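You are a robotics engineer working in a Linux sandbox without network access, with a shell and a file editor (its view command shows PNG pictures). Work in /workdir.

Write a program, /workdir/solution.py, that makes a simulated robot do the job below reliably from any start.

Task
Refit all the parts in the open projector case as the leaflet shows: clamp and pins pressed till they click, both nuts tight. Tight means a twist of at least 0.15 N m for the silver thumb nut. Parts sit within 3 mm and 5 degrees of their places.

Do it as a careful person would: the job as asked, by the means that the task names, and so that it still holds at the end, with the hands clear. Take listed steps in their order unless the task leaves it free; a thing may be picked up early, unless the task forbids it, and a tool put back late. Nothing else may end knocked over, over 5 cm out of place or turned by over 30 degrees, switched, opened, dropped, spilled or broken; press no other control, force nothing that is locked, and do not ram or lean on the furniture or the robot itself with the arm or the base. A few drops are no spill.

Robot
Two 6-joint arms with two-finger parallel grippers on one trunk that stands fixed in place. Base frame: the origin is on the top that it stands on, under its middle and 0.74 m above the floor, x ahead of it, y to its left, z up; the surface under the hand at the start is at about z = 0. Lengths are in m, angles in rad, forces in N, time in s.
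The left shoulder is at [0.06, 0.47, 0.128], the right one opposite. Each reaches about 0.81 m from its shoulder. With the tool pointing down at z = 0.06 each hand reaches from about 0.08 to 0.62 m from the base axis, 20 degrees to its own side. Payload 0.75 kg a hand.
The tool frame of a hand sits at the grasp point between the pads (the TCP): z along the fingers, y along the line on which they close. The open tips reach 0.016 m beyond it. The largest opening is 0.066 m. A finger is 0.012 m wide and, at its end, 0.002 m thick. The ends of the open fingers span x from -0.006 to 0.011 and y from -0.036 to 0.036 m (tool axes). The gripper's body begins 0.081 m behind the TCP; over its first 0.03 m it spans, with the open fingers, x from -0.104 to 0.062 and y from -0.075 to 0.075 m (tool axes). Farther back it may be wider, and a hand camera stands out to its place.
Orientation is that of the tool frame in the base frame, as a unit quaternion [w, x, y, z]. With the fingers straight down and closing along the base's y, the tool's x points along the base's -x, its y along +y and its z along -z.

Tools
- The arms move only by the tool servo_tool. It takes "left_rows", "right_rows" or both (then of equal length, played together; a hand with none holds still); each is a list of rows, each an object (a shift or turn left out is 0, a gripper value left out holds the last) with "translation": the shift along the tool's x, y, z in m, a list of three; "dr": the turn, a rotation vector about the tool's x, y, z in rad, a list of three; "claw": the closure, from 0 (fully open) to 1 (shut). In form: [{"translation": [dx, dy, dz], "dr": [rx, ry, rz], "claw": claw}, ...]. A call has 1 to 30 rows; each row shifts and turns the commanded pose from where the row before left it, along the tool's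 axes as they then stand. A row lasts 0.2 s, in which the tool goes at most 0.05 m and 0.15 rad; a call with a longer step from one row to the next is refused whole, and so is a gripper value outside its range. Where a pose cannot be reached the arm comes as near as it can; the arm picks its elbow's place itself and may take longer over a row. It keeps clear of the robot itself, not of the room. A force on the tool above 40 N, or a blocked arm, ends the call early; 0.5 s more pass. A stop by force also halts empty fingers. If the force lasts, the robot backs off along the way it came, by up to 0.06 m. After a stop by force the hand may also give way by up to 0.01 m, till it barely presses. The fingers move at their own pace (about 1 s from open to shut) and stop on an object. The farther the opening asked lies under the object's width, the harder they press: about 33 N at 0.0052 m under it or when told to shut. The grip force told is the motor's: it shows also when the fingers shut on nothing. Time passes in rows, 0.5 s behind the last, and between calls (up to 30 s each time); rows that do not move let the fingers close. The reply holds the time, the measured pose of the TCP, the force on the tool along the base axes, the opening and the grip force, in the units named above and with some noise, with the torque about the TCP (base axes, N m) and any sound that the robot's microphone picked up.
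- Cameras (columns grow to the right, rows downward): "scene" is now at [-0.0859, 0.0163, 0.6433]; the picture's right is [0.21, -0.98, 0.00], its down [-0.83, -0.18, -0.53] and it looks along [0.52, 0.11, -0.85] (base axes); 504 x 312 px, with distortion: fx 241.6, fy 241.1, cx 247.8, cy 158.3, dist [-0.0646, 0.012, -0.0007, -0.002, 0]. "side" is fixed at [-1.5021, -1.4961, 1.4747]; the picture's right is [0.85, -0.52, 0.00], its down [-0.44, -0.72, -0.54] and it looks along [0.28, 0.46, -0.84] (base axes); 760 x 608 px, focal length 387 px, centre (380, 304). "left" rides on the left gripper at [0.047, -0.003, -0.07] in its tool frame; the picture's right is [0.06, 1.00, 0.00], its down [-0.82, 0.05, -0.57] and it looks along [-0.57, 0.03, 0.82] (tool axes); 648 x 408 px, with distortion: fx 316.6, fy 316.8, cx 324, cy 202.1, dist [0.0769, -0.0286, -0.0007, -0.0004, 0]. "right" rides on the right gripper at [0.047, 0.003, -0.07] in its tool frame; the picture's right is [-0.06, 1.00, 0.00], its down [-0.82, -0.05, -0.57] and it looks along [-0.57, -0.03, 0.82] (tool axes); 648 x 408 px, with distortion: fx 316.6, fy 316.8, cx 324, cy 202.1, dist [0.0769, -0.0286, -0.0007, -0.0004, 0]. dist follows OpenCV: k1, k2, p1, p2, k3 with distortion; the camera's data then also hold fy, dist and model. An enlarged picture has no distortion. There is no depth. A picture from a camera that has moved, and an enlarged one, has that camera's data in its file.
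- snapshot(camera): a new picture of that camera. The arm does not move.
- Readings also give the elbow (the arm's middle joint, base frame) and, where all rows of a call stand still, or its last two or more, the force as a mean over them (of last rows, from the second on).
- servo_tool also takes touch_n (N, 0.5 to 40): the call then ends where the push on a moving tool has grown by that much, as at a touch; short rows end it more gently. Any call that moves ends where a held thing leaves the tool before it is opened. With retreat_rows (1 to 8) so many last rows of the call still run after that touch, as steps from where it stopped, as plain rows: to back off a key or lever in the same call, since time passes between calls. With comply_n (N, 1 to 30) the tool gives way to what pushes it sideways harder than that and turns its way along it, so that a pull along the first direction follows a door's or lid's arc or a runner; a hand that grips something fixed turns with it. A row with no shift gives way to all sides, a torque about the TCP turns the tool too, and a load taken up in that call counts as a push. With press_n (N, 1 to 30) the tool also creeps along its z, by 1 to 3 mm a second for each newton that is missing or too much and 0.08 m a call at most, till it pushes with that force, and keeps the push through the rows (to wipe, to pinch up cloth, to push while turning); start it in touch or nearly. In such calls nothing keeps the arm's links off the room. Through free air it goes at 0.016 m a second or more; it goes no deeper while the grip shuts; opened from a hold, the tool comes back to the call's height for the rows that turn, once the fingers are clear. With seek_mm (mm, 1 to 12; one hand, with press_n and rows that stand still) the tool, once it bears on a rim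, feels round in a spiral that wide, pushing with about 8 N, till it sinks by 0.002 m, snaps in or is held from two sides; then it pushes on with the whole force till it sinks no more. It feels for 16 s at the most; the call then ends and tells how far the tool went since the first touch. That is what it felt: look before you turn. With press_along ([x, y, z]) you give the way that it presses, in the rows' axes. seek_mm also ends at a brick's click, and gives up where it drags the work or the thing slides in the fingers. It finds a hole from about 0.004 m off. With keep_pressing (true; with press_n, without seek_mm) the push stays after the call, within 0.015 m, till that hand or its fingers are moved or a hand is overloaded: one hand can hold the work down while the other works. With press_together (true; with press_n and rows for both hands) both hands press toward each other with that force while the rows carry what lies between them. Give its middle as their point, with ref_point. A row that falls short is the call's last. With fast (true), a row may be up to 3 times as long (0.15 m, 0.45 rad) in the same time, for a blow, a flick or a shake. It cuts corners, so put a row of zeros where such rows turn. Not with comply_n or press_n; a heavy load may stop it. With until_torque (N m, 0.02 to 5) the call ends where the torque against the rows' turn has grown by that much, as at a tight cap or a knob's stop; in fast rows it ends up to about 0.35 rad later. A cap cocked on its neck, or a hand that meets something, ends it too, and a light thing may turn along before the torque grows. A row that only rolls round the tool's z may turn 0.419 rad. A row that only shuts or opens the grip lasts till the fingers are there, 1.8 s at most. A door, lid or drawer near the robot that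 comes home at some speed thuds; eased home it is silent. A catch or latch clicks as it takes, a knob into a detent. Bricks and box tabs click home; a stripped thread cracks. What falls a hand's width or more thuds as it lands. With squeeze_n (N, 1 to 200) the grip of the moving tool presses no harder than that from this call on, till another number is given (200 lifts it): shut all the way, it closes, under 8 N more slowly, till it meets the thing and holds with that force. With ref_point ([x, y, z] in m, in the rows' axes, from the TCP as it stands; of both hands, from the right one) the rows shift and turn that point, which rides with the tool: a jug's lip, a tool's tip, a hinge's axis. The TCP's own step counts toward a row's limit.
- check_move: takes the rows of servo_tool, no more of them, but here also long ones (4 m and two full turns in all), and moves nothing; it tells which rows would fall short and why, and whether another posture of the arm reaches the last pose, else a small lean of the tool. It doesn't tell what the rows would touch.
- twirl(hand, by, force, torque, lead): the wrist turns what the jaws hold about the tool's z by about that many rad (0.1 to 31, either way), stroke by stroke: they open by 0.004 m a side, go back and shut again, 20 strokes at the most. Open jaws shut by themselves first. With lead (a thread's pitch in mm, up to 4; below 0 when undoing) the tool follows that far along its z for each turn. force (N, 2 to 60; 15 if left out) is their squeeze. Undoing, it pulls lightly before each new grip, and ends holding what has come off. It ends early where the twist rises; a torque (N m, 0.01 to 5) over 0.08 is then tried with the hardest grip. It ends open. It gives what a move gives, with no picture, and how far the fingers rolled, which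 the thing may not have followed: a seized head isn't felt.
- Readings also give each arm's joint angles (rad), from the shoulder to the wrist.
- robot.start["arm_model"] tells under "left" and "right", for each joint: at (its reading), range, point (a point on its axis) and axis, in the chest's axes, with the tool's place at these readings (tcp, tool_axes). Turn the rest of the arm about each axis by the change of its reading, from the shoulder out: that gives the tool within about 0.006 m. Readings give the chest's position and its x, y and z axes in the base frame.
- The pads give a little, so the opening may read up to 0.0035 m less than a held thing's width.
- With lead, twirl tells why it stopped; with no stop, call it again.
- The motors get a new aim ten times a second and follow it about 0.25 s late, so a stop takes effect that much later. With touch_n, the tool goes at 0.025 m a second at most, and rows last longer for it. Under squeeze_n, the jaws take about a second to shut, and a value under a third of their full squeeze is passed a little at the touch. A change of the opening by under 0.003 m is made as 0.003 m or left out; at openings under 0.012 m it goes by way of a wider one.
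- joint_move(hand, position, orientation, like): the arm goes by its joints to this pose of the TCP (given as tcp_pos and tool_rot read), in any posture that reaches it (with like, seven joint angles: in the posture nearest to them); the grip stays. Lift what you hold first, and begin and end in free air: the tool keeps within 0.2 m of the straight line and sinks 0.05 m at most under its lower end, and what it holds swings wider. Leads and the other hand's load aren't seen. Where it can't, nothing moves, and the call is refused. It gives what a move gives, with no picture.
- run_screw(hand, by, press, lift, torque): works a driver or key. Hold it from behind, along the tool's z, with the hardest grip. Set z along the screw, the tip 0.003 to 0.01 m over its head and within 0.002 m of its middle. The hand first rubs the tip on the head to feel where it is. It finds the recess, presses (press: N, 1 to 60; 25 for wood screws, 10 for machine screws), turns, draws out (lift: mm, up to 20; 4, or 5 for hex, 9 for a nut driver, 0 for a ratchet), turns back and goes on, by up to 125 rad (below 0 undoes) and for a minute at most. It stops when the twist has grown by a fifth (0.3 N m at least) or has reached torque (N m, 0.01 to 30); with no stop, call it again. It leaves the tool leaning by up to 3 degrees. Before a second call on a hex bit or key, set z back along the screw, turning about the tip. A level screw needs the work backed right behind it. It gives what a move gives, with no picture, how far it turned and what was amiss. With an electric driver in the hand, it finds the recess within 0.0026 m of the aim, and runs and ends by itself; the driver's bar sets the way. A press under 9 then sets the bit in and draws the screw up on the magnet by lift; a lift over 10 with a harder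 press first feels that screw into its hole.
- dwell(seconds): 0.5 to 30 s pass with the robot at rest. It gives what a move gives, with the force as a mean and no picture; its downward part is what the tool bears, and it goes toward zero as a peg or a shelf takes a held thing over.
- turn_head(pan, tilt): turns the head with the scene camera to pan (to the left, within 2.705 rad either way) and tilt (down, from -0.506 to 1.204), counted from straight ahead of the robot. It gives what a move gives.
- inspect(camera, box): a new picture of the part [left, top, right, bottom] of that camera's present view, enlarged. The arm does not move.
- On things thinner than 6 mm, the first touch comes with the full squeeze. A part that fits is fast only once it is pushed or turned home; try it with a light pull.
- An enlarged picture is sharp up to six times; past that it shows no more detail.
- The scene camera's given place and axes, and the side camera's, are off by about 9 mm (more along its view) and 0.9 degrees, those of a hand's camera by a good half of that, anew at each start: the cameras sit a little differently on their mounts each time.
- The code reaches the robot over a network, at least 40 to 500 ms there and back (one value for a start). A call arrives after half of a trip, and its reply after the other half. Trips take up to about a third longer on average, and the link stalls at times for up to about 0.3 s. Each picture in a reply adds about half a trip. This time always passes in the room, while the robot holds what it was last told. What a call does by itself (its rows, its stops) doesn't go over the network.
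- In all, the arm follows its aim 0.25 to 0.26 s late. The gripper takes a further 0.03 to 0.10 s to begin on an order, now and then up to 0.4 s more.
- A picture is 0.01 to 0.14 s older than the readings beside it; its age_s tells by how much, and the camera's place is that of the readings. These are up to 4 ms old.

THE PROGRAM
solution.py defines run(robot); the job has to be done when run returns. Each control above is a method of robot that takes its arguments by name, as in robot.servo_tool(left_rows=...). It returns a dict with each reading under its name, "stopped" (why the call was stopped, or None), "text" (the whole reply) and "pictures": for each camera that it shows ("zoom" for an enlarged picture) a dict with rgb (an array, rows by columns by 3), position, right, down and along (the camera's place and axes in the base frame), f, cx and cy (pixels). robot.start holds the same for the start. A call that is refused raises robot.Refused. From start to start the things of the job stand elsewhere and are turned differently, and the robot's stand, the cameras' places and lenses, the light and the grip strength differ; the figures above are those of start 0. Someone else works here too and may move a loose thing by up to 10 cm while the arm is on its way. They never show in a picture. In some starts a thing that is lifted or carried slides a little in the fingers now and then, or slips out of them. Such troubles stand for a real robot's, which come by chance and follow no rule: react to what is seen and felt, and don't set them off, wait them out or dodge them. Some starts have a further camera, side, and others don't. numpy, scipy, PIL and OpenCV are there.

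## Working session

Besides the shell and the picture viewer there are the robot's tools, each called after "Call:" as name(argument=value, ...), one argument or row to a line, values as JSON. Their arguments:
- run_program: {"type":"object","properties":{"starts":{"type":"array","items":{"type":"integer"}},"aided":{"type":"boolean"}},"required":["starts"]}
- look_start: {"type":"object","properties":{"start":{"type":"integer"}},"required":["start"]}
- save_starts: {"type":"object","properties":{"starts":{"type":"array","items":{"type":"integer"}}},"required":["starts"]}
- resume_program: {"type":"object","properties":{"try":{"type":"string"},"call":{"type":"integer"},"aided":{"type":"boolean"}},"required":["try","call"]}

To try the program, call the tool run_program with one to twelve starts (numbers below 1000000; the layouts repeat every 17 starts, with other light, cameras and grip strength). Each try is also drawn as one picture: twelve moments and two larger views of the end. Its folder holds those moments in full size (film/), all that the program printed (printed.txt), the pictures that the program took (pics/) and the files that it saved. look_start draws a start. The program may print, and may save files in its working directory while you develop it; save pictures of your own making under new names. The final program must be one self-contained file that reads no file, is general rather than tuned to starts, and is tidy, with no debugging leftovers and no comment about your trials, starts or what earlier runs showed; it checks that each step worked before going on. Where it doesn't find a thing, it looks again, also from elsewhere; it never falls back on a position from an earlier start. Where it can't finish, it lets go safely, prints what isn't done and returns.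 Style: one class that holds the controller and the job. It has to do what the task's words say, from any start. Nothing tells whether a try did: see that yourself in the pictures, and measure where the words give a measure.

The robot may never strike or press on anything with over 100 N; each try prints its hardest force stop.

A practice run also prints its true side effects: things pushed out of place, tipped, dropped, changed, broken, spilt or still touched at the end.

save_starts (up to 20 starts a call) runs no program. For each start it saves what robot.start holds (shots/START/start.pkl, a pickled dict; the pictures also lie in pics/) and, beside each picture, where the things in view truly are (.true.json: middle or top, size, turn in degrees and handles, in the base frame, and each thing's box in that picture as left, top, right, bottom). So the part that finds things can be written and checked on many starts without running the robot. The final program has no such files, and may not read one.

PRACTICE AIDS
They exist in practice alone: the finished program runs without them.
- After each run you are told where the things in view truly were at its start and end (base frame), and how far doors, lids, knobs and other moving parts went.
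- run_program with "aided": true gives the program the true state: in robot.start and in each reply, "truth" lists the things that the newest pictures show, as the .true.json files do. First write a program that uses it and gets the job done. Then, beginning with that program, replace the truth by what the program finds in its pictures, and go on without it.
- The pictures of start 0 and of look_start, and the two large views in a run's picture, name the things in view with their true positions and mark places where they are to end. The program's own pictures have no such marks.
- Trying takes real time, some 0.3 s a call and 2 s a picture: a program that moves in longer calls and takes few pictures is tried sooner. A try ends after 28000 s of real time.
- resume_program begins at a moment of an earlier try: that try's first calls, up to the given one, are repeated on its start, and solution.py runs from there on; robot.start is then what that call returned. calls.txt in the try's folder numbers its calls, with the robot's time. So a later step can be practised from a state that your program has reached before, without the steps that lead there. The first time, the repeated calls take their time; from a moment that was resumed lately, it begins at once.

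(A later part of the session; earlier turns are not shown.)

View /workdir/v/a.png

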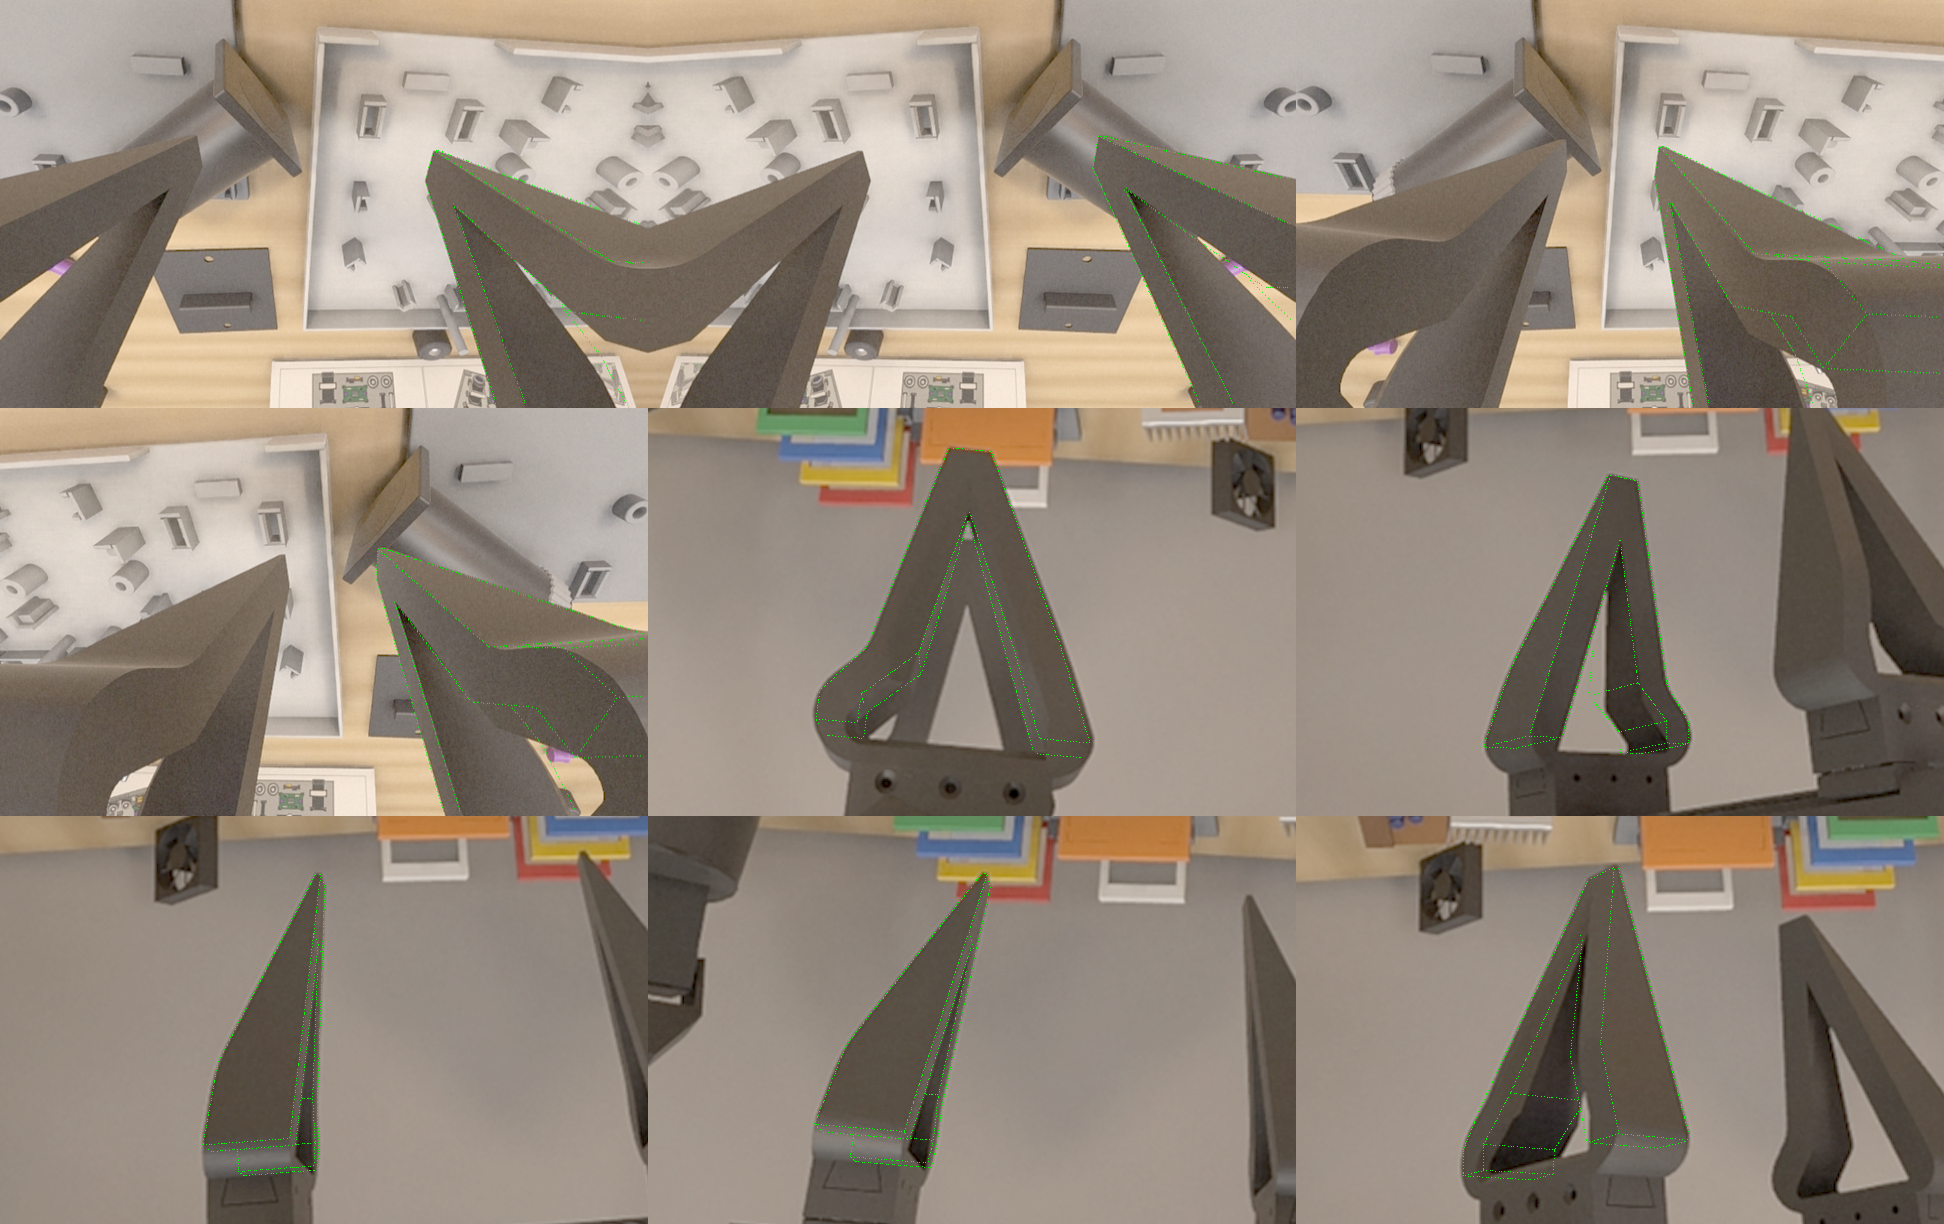

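```bash
cd /workdir; ls; ls dev; wc -l dev/*.py; cat dev/geom.py
```

```text
dev
pics
runs
shots
solution.py
start0
v
__pycache__
base.py
bundle.py
cal.py
casefit.pkl
casemodel.py
dev2.py
geom.py
kin.py
pm.py
scenecam.pkl
scenery.py
t1.py
t10.py
t11.py
t12.py
t13.py
t14.py
t15.py
t16.py
t17.py
t2.py
t3.py
t4.py
t5.py
t6.py
t7.py
t8.py
t9.py
views.py
vision.py
vision_old.py
   60 dev/base.py
   44 dev/bundle.py
   36 dev/cal.py
   39 dev/casemodel.py
   35 dev/dev2.py
  156 dev/geom.py
  121 dev/kin.py
   36 dev/pm.py
   44 dev/scenery.py
   24 dev/t1.py
    9 dev/t10.py
    9 dev/t11.py
   43 dev/t12.py
   12 dev/t13.py
   18 dev/t14.py
   21 dev/t15.py
   26 dev/t16.py
   42 dev/t17.py
    8 dev/t2.py
   23 dev/t3.py
   27 dev/t4.py
   12 dev/t5.py
   30 dev/t6.py
   25 dev/t7.py
   18 dev/t8.py
   16 dev/t9.py
   55 dev/views.py
  335 dev/vision.py
  219 dev/vision_old.py
 1543 total
import itertools
from types import SimpleNamespace as Record

import cv2
import numpy as np
from scipy.spatial import ConvexHull, cKDTree
from scipy.spatial.transform import Rotation


# ---------------------------------------------------------------- rigid motions

def pose(rotation=None, place=(0, 0, 0)):
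    T = np.eye(4)
    if rotation is not None:
        T[:3, :3] = rotation
    T[:3, 3] = place
    return T


def shift(x, y, z):
    return pose(None, (x, y, z))


def rotation_of(vector):
    return cv2.Rodrigues(np.array(vector, float))[0]


def vector_of(rotation):
    return Rotation.from_matrix(rotation).as_rotvec()


def turn(axis, degrees):
    return pose(rotation_of(np.eye(3)['xyz'.index(axis)] * np.radians(degrees)))


def inverse(T):
    return pose(T[:3, :3].T, -T[:3, :3].T @ T[:3, 3])


def apply(T, points):
    return np.asarray(points, float) @ T[:3, :3].T + T[:3, 3]


def nudge(step):
    """The motion for a step of six numbers: shift, then rotation vector."""
    return pose(rotation_of(step[3:]), step[:3])


def step_of(T):
    return np.r_[T[:3, 3], vector_of(T[:3, :3])]


def skew(v):
    return np.array([[0, -v[2], v[1]], [v[2], 0, -v[0]], [-v[1], v[0], 0]])


def adjoint(T):
    """Maps a small step in the frame T to the same step in the frame that T is given in."""
    R = T[:3, :3]
    return np.block([[R, skew(T[:3, 3]) @ R], [np.zeros((3, 3)), R]])


def spread(mm, degrees):
    """Covariance of a pose from the deviations of its shift and turn."""
    return np.diag(np.r_[np.broadcast_to(mm, 3), np.radians(np.broadcast_to(degrees, 3))] ** 2.0)


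def unit(v):
    v = np.asarray(v, float)
    return v / (np.linalg.norm(v, axis=-1, keepdims=True) + 1e-12)


def angle(A, B):
    """Degrees between two orientations."""
    return np.degrees(np.arccos(np.clip((np.trace(A[:3, :3].T @ B[:3, :3]) - 1) / 2, -1, 1)))


# ---------------------------------------------------------------- shapes
# A shape is a list of closed pieces, each (corners, faces, colour).

def loft(rings, colour, closed=False):
    """Skins rings that have equally many corners."""
    n, count = len(rings[0]), len(rings)
    faces = [[k * n + i, k * n + (i + 1) % n, (k + 1) % count * n + (i + 1) % n, (k + 1) % count * n + i]
             for k in range(count if closed else count - 1) for i in range(n)]
    if not closed:
        faces += [list(range(n))[::-1], list(range((count - 1) * n, count * n))]
    return [(np.concatenate(rings).astype(float), faces, colour)]


def prism(outline, axis, low, high, colour):
    """An outline in the two other axes, drawn out along one."""
    return loft([np.insert(np.array(outline, float), 'xyz'.index(axis), v, 1) for v in (low, high)], colour)


def box(x0, x1, y0, y1, z0, z1, colour):
    return prism([(x0, y0), (x1, y0), (x1, y1), (x0, y1)], 'z', z0, z1, colour)


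def lathe(profile, colour, centre=(0, 0), axis='z', hollow=False, sides=24):
    """A profile of (radius, height) pairs, turned about an axis."""
    a = np.arange(sides) * 2 * np.pi / sides
    circle = np.c_[np.cos(a), np.sin(a)]
    return loft([np.insert(circle * r + centre, 'xyz'.index(axis), h, 1) for r, h in profile], colour, hollow)


def rod(radius, low, high, colour, centre=(0, 0), axis='z', sides=24):
    return lathe([(radius, low), (radius, high)], colour, centre, axis, False, sides)


def tube(inner, outer, low, high, colour, centre=(0, 0), axis='z', sides=24):
    return lathe([(inner, low), (outer, low), (outer, high), (inner, high)], colour, centre, axis, True, sides)


def moved(shape, T):
    return [(apply(T, corners), faces, colour) for corners, faces, colour in shape]


def mirrored(shape, axis):
    """The shape and its mirror image."""
    return shape + moved(shape, np.diag(1.0 - 2 * (np.arange(4) == 'xyz'.index(axis))))


def build(shape, spacing=1.0):
    """Makes a model of a shape: its faces, and points along its edges."""
    corners, faces, normals, colours, edges = [], [], [], [], []
    for points, polygons, colour in shape:
        base = sum(map(len, corners))
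        areas = np.array([np.cross(points[p], np.roll(points[p], -1, 0)).sum(0) for p in polygons])
        outward = np.sign(sum(a @ points[p[0]] for a, p in zip(areas, polygons)))
        open_edges = {}
        for polygon, area in zip(polygons, areas):
            for i, j in zip(polygon, polygon[1:] + polygon[:1]):
                other = open_edges.setdefault((min(i, j), max(i, j)), len(faces))
                if other != len(faces):
                    edges.append((base + i, base + j, other, len(faces)))
            faces.append(np.array(polygon) + base)
            normals.append(unit(area * outward))
            colours.append(colour)
        corners.append(points)
    corners, normals, edges = np.concatenate(corners), np.array(normals), np.array(edges)
    along = corners[edges[:, 1]] - corners[edges[:, 0]]
    counts = np.maximum(1, np.round(np.linalg.norm(along, axis=1) / spacing)).astype(int)
    which = np.repeat(np.arange(len(edges)), counts)
    share = (np.arange(len(which)) - np.repeat(np.cumsum(counts) - counts, counts) + 0.5) / counts[which]
    sides = edges[which, 2:]
    palette = list(dict.fromkeys(colours))
    middle = (corners.min(0) + corners.max(0)) / 2
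    return Record(shape=shape, corners=corners, faces=faces, normals=normals, colours=np.array(colours, float),
                  palette=palette, kinds=np.array([palette.index(colour) for colour in colours]), templates={},
                  middle=middle, radius=np.linalg.norm(corners - middle, axis=1).max(),
                  anchors=corners[[f[0] for f in faces]], flat=np.concatenate(faces),
                  starts=np.cumsum([0] + [len(f) for f in faces[:-1]]),
                  points=corners[edges[which, 0]] + along[which] * share[:, None], tangents=unit(along)[which],
                  sides=sides, sharp=(normals[sides[:, 0]] * normals[sides[:, 1]]).sum(1) < 0.91,
                  ends=edges[which, :2], share=share)
```

```bash
cd /workdir; cat dev/vision.py
```

```text
from geom import *


# ---------------------------------------------------------------- pictures and models in them

WOOD = (180, 137, 88)


def make_view(rgb, f, centre, T):
    """A picture without distortion, taken from the camera pose T, with its light evened out on the table's wood."""
    sample = rgb[::4, ::4].reshape(-1, 3) + 1.0
    warmth, redness = np.log(sample[:, 0] / sample[:, 2]), np.log(sample[:, 0] / sample[:, 1])
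    wood = (np.abs(warmth - 0.76) < 0.24) & (np.abs(redness - 0.39 * warmth) < 0.09) & (sample[:, 0] > 70)
    gain = np.full(3, 150 / np.percentile(sample.mean(1), 85))
    if wood.mean() > 0.06:
        gain = WOOD / np.percentile(sample[wood], 60, axis=0)
        gain = gain.mean() * np.clip(gain / gain.mean(), 0.88, 1.13)
    light = np.log(cv2.GaussianBlur(rgb.astype(np.float32), (0, 0), 0.8) * gain.astype(np.float32) + np.float32(20))
    return Record(rgb=rgb, light=light, f=f, centre=np.array(centre, float), T=T,
                  size=np.array(rgb.shape[1::-1]), maps={})


def likeness(light, colour):
    """How well pixels go with a colour in any likely shade (0 to 1). A mirror's colour is unknown: not a number."""
    if np.isnan(colour[0]):
        return 1 - 0.45 * likeness(light, WOOD)
    tone = np.log(np.array(colour, np.float32) + 20)
    level, hue = light.mean(-1), tone - tone.mean()
    tint = light - level[..., None]
    depth = np.clip(tint @ hue / (hue @ hue + 1e-6), 0.62, 1.45)
    off = ((tint - depth[..., None] * hue) ** 2).sum(-1) / (0.11 ** 2 + 0.2 ** 2 * (hue @ hue))
    shade = np.maximum(np.abs(level - tone.mean() + 0.15) - 0.45, 0) / 0.2
    return 1 / (1 + 0.25 * (off + shade ** 2) ** 2)


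def project(view, points):
    """Pixels of points given in the camera's frame."""
    return points[..., :2] / np.maximum(points[..., 2:], 1e-3) * view.f + view.centre


def pixels(view, points):
    return project(view, apply(inverse(view.T), points))


def rays(view, uv):
    uv = (np.asarray(uv, float) - view.centre) / view.f
    return np.concatenate([uv, np.ones_like(uv[..., :1])], -1) @ view.T[:3, :3].T


def on_level(view, uv, z):
    """Where the lines of sight through pixels reach the height z."""
    ray = rays(view, uv)
    return view.T[:3, 3] + ray * (z - view.T[2, 3]) / np.minimum(ray[..., 2:], -1e-3)


def cut_near(polygon, near):
    out = []
    for a, b in zip(polygon, np.roll(polygon, -1, 0)):
        if a[2] >= near:
            out.append(a)
        if (a[2] >= near) != (b[2] >= near):
            out.append(a + (b - a) * (near - a[2]) / (b[2] - a[2]))
    return np.array(out)


def render(view, things, under=None):
    """Draws (model, pose) pairs, over an earlier drawing if given. Face 0 is the background."""
    width, height = view.size
    if under is None:
        face, nearness = np.zeros((height, width), np.int32), np.zeros((height, width), np.float32)
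        normals, colours, owners = [np.array([[0, 0, 1.0]])], [np.full((1, 3), np.nan)], [[-1]]
    else:
        face, nearness = under.face.copy(), under.nearness.copy()
        normals, colours, owners = [under.normals], [under.colours], [np.full(len(under.normals), -1)]
    xs = ((np.arange(width) - view.centre[0]) / view.f).astype(np.float32)
    ys = ((np.arange(height) - view.centre[1]) / view.f).astype(np.float32)[:, None]
    firsts = []
    for index, (model, T) in enumerate(things):
        first = sum(map(len, normals))
        firsts.append(first)
        normals.append(model.normals @ T[:3, :3].T)
        colours.append(model.colours)
        owners.append(np.full(len(model.faces), index))
        M = inverse(view.T) @ T
        corners, facing = apply(M, model.corners), model.normals @ M[:3, :3].T
        offset = (facing * apply(M, model.anchors)).sum(1)
        uv = project(view, corners)
        low, high = (op.reduceat(np.c_[uv, corners[:, 2]][model.flat], model.starts) for op in (np.minimum, np.maximum))
        cut = low[:, 2] < 8
        inside = (high[:, :2] >= 0).all(1) & (low[:, :2] < view.size).all(1)
        planes = (facing / np.minimum(offset, -1e-6)[:, None]).astype(np.float32)
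        for k in np.flatnonzero((offset < -1e-3) & (high[:, 2] > 8) & (inside | cut)):
            outline = project(view, cut_near(corners[model.faces[k]], 8)) if cut[k] else uv[model.faces[k]]
            lo, hi = (outline.min(0), outline.max(0)) if cut[k] else (low[k], high[k])
            x0, y0 = max(int(lo[0]), 0), max(int(lo[1]), 0)
            x1, y1 = min(int(hi[0]) + 2, width), min(int(hi[1]) + 2, height)
            if x1 <= x0 or y1 <= y0:
                continue
            mask = np.zeros((y1 - y0, x1 - x0), np.uint8)
            cv2.fillPoly(mask, [((outline - (x0, y0)) * 16).astype(np.int32)], 1, shift=4)
            a, b, c = planes[k]
            depth = np.minimum(a * xs[x0:x1] + (b * ys[y0:y1] + c), np.float32(1 / max(low[k, 2], 8)))
            win = (mask > 0) & (depth > nearness[y0:y1, x0:x1])
            nearness[y0:y1, x0:x1][win] = depth[win]
            face[y0:y1, x0:x1][win] = first + k
    normals, colours = np.concatenate(normals), np.concatenate(colours)
    return Record(face=face, nearness=nearness, normals=normals, colours=colours, firsts=firsts,
                  owner=np.concatenate(owners), tone=np.log(colours * (0.7 + 0.3 * normals[:, 2:]) + 20))


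def window(view, model, T, under=None):
    """The part of a view, and of a drawing of it, that a model takes up."""
    uv = pixels(view, apply(T, model.corners))
    low = np.clip(uv.min(0) - 12, 0, view.size - 2).astype(int)
    high = np.clip(uv.max(0) + 12, low + 2, view.size).astype(int)
    area = np.s_[low[1]:high[1], low[0]:high[0]]
    if under is not None:
        under = Record(**{**vars(under), 'face': under.face[area], 'nearness': under.nearness[area]})
    return Record(f=view.f, T=view.T, centre=view.centre - low, size=high - low, corner=low, area=area), under


def outline(view, model, T, under=None, gap=4.0):
    """The points of a model's edges that should show in a view, about `gap` pixels apart."""
    view, under = window(view, model, T, under)
    drawn = render(view, [(model, T)], under)
    M = inverse(view.T) @ T
    front = (model.normals * (apply(inverse(M), np.zeros(3)) - model.anchors)).sum(1) > 0
    a, b = front[model.sides].T
    index = np.flatnonzero(np.where(model.sharp, a | b, a != b))
    points = apply(M, model.points[index])
    uv = project(view, points)
    keep = (points[:, 2] > 10) & (uv > 4).all(1) & (uv < view.size - 5).all(1)
    index, points, uv = index[keep], points[keep], uv[keep]
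    along = (project(view, points + 0.01 * model.tangents[index] @ M[:3, :3].T) - uv) * 100
    across = unit(along)[:, ::-1] * (1, -1)
    faces, depths = [], []
    for side in (-1.6, 1.6):
        u, v = np.round(uv + side * across).astype(int).T
        faces.append(drawn.face[v, u])
        depths.append(1 / np.maximum(drawn.nearness[v, u], 1e-5) - points[:, 2])
    slack = 0.6 + 5 * points[:, 2] / view.f
    own = [(face[:, None] == model.sides[index] + drawn.firsts[0]).any(1) for face in faces]
    close = [(np.abs(depth) < slack) & (drawn.owner[face] == 0) for face, depth in zip(faces, depths)]
    seen = (own[0] | own[1] | ((close[0] | close[1]) & ~model.sharp[index]))
    seen &= (own[0] | (depths[0] > -slack)) & (own[1] | (depths[1] > -slack))
    contrast = drawn.tone[faces[1]] - drawn.tone[faces[0]]
    differs = ((drawn.normals[faces[0]] * drawn.normals[faces[1]]).sum(1) < 0.95) \
        | ~(np.abs(contrast).max(1) < 0.1) | (np.abs(depths[0] - depths[1]) > 2 * slack)
    keep = np.flatnonzero(seen & differs & (np.linalg.norm(along, axis=1) > 0.2 * view.f / points[:, 2]))
    cell = np.c_[uv[keep] // gap, np.round(across[keep] * np.sign(across[keep] @ (1, 0.3))[:, None] * 1.5)]
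    keep = keep[np.unique(cell @ (1e7, 1e3, 10, 1), return_index=True)[1]]
    return Record(index=index[keep], points=model.points[index[keep]], uv=uv[keep] + view.corner,
                  across=across[keep], contrast=np.nan_to_num(contrast[keep]), drawn=drawn, window=view)


def slopes(view, T, points, across):
    """How many pixels edge points move across their edges for a small step of the model."""
    M = inverse(view.T) @ T
    p = apply(M, points)
    pull = np.c_[across, -(across * p[:, :2]).sum(1) / p[:, 2]] * (view.f / p[:, 2:]) @ M[:3, :3]
    return np.c_[pull, np.cross(points, pull)]


def edges_near(view, line, reach, most=5):
    """The strongest steps of brightness across each edge point: their offsets and strengths (0 to 1)."""
    offsets = np.arange(-reach - 2, reach + 3, dtype=np.float32)
    centre = line.uv[:, None] + offsets[:, None] * line.across[:, None]
    along = (line.across[:, ::-1] * (1, -1))[:, None]
    profile = sum(cv2.remap(view.light, (centre + t * along).astype(np.float32), None, cv2.INTER_LINEAR,
                            borderMode=cv2.BORDER_REPLICATE) for t in (-1.5, 0, 1.5)) / 3
    slope = (profile[:, 2:] - profile[:, :-2]) / 2
    size = np.sqrt((slope ** 2).mean(2))
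    left, mid, right = size[:, :-2], size[:, 1:-1], size[:, 2:]
    place = offsets[2:-2] + 0.5 * (right - left) / np.maximum(2 * mid - left - right, 1e-6)
    agree = (unit(slope[:, 1:-1]) * unit(line.contrast)[:, None]).sum(2)
    sure = np.clip(np.linalg.norm(line.contrast, axis=1) / 0.4, 0, 1)[:, None]
    strength = mid ** 2 / (mid ** 2 + 0.022 ** 2) * (1 - 0.42 * sure * (1 - agree)) * ((mid >= left) & (mid > right))
    best = np.argsort(-strength * (1 - 0.3 * np.abs(offsets[2:-2]) / reach), 1)[:, :most]
    strength = np.take_along_axis(strength, best, 1)
    return np.take_along_axis(place, best, 1) * (strength > 0), strength


def settle_edges(J, places, strengths, prior, drift, widths):
    """The step that lays edge points on the steps found near them, by annealed soft matching."""
    step, information = np.zeros(J.shape[1]), prior
    for width in widths:
        error = places - (J @ step)[:, None]
        match = strengths * np.exp(-0.5 * (error / width) ** 2)
        match /= match.sum(1, keepdims=True) + 0.25
        weight, pull = match.sum(1) / (width * 2) ** 2, (match * error).sum(1) / (width * 2) ** 2
        information = J.T @ (J * weight[:, None]) + prior
        step += np.linalg.solve(information, J.T @ pull - prior @ (drift + step))
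    return step, information


def fit(views, model, T, covariance, reaches=(8, 4), unders=None, expected=None, gap=4.0):
    """Refines a model's pose on the edges in views. The pose is expected at `expected` (else T),
    with the given covariance in the model's frame."""
    expected = T if expected is None else expected
    prior = np.linalg.inv(covariance)
    for reach in reaches:
        rows = []
        for view, under in zip(views, unders or [None] * len(views)):
            line = outline(view, model, T, under, gap)
            if len(line.uv):
                rows.append((slopes(view, T, line.points, line.across), *edges_near(view, line, reach)))
        if not rows:
            return Record(T=T, covariance=covariance, score=0.0, count=0)
        J, places, strengths = map(np.concatenate, zip(*rows))
        step, information = settle_edges(J, places, strengths, prior, step_of(inverse(expected) @ T),
                                         np.geomspace(reach / 2.2, 0.7, 14))
        T = T @ nudge(step)
    hit = (strengths * np.exp(-0.5 * ((places - (J @ step)[:, None]) / 0.9) ** 2)).max(1)
    return Record(T=T, covariance=np.linalg.inv(information), score=hit.mean(), count=len(hit))


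def colour_match(view, model, T, under=None):
    """How well a model's colours go with a view, and the share of the model that is not hidden there."""
    part, under = window(view, model, T, under)
    drawn = render(part, [(model, T)], under)
    seen = drawn.owner[drawn.face] == 0
    if seen.sum() < 20:
        return 0.0, 0.0
    every = 1 + seen.sum() // 3000
    light, kinds = view.light[part.area][seen][::every], model.kinds[drawn.face[seen][::every] - drawn.firsts[0]]
    match = sum(likeness(light[kinds == k], model.palette[k]).sum() for k in np.unique(kinds)) / len(kinds)
    hull = cv2.convexHull(pixels(view, apply(T, model.corners)).astype(np.float32))
    frame = (np.array([(0, 0), (1, 0), (1, 1), (0, 1)]) * view.size).astype(np.float32)
    framed = cv2.intersectConvexConvex(hull, frame)[0] / max(cv2.contourArea(hull), 1)
    return float(match), framed * seen.sum() / np.count_nonzero(render(part, [(model, T)]).face)


# ---------------------------------------------------------------- finding things

def shrunk(picture, scale):
    return cv2.blur(picture, (scale | 1, scale | 1))[::scale, ::scale]


def edge_maps(view, scale):
    """For 8 directions, how clearly the picture has such an edge at each of its `scale` times larger pixels."""
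    if 'edges' not in view.maps:
        gx, gy = (cv2.Sobel(view.light, cv2.CV_32F, *d, scale=1 / 8) for d in ((1, 0), (0, 1)))
        best = (gx ** 2 + gy ** 2).argmax(2)[..., None]
        gx, gy = (np.take_along_axis(g, best, 2)[..., 0] for g in (gx, gy))
        size = gx ** 2 + gy ** 2
        size, direction = size / (size + 0.035 ** 2), np.arctan2(gy, gx)
        view.maps['edges'] = [(size * np.cos(direction - np.float32(k * np.pi / 8)) ** 10 * 255).astype(np.uint8)
                              for k in range(8)]
    if scale not in view.maps:
        wide = np.ones((scale | 1, scale | 1))
        view.maps[scale] = [cv2.GaussianBlur(cv2.dilate(m, wide)[::scale, ::scale], (0, 0), 0.8)
                            for m in view.maps['edges']]
    return view.maps[scale]


def colour_map(view, colour, scale):
    key = (scale, *np.nan_to_num(colour))
    if key not in view.maps:
        view.maps[key] = (likeness(shrunk(view.light, scale), colour) * 255).astype(np.uint8)
    return view.maps[key]


def template(model, direction):
    """Points on a model's edges and faces that show from about this direction in its frame."""
    key = tuple(np.round(unit(direction) * 4.5))
    if key not in model.templates:
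        along = -unit(key)
        right = unit(np.cross(along, (0.31, 0.53, 0.79)))
        T = pose(np.c_[right, np.cross(along, right), along], model.middle - 8 * model.radius * along)
        half = int(70 + 0.8 * min(model.radius, 200))
        view = Record(f=7.5 * half, centre=np.array([half + 10.0] * 2), size=np.array([2 * half + 20] * 2), T=T)
        line = outline(view, model, np.eye(4), gap=5)
        edge = line.index[np.linspace(0, len(line.index) - 1, min(len(line.index), half)).astype(int)]
        v, u = np.nonzero(cv2.erode((line.drawn.face > 0).astype(np.uint8), np.ones((3, 3))))
        v, u = (a[(np.arange(48) * len(a) / 48).astype(int)] for a in (v, u))
        inner = T[:3, 3] + rays(line.window, np.c_[u, v]) / line.drawn.nearness[v, u][:, None]
        model.templates[key] = Record(points=np.r_[model.points[edge], inner], tangents=model.tangents[edge],
                                      kinds=model.kinds[line.drawn.face[v, u] - 1])
    return model.templates[key]


def search(view, model, rests, spots, reach, grain=2.5):
    """Tries a model in each of the poses `rests`, carried over the table to within `reach` pixels of each of the
    pixels `spots`. Gives the best (score, pose) of each try, the best first. `grain` is the step in mm."""
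    if not len(spots):
        return []
    far = np.median(apply(inverse(view.T), on_level(view, spots, 0))[:, 2])
    scale = int(np.clip(round(grain * view.f / far), 2, 10))
    r = int(np.ceil(reach / scale))
    maps = np.array(edge_maps(view, scale) + [colour_map(view, c, scale) for c in model.palette])
    maps = np.pad(maps, ((0, 0), (2 * r + 1, 2 * r + 1), (2 * r + 1, 2 * r + 1)), constant_values=40)
    patches = np.lib.stride_tricks.sliding_window_view(maps, (2 * r + 1, 2 * r + 1), (1, 2))
    last, back, found = np.array(patches.shape[:0:-1][2:]) - 1, inverse(view.T), []
    for rest in rests:
        middle = apply(rest, model.middle)
        for spot, place in zip(spots, on_level(view, spots, middle[2])):
            M = back @ shift(*(place - middle)) @ rest
            shape = template(model, -M[:3, :3].T @ M[:3, 3] - model.middle)
            points, n = apply(M, shape.points), len(shape.tangents)
            along = shape.tangents @ M[:3, :3].T
            along = along[:, :2] - points[:n, :2] * (along[:, 2:] / points[:n, 2:])
            layers = np.r_[np.round(np.arctan2(along[:, 0], -along[:, 1]) * 8 / np.pi).astype(int) % 8, shape.kinds + 8]
            u, v = np.clip(np.round(project(view, points) / scale).astype(int) + r + 1, 0, last).T
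            answers = patches[layers, v, u]
            score = answers[:n].sum(0, np.uint16).astype(np.float32) * answers[n:].sum(0, np.uint16)
            j, i = divmod(int(score.argmax()), 2 * r + 1)
            found.append((score[j, i] / (n * len(shape.kinds) * 255 ** 2), spot + (np.array([i, j]) - r) * scale, rest))
    found.sort(key=lambda f: -f[0])
    return [(score, shift(*(on_level(view, uv, apply(rest, model.middle)[2]) - apply(rest, model.middle))) @ rest)
            for score, uv, rest in found[:300]]


def spots_in(view, wanted, reach):
    """Pixels, twice `reach` apart, that cover the wanted part of a view."""
    near = cv2.dilate(wanted.astype(np.uint8), np.ones((2 * reach + 1, 2 * reach + 1)))[reach::2 * reach, reach::2 * reach]
    return np.argwhere(near)[:, ::-1] * 2.0 * reach + reach


def mosaic(whole, tiles):
    """One picture, its focal length and centre, from enlarged parts of the picture `whole`."""
    def mapping(picture, f, centre):
        k = f / picture['f']
        return np.c_[np.eye(2) * k, centre - k * (np.array([picture['cx'], picture['cy']]) - 0.5)]

    k = np.median([tile['f'] for tile in tiles]) / whole['f']
    f, centre = k * whole['f'], k * np.array([whole['cx'], whole['cy']]) - 0.5
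    size = tuple(int(k * n) for n in whole['rgb'].shape[1::-1])
    rgb = cv2.warpAffine(whole['rgb'], mapping(whole, f, centre), size, borderMode=cv2.BORDER_REPLICATE)
    for tile in tiles:
        M = mapping(tile, f, centre)
        inside = cv2.warpAffine(np.ones(tile['rgb'].shape[:2], np.uint8), M, size, flags=cv2.INTER_NEAREST) > 0
        if inside.any():
            sharp = cv2.warpAffine(tile['rgb'], M, size, flags=cv2.INTER_CUBIC, borderMode=cv2.BORDER_REPLICATE)[inside]
            rgb[inside] = np.clip(sharp * (rgb[inside].mean(0) / (sharp.mean(0) + 1e-3)), 0, 255)
    return rgb, f, centre
```

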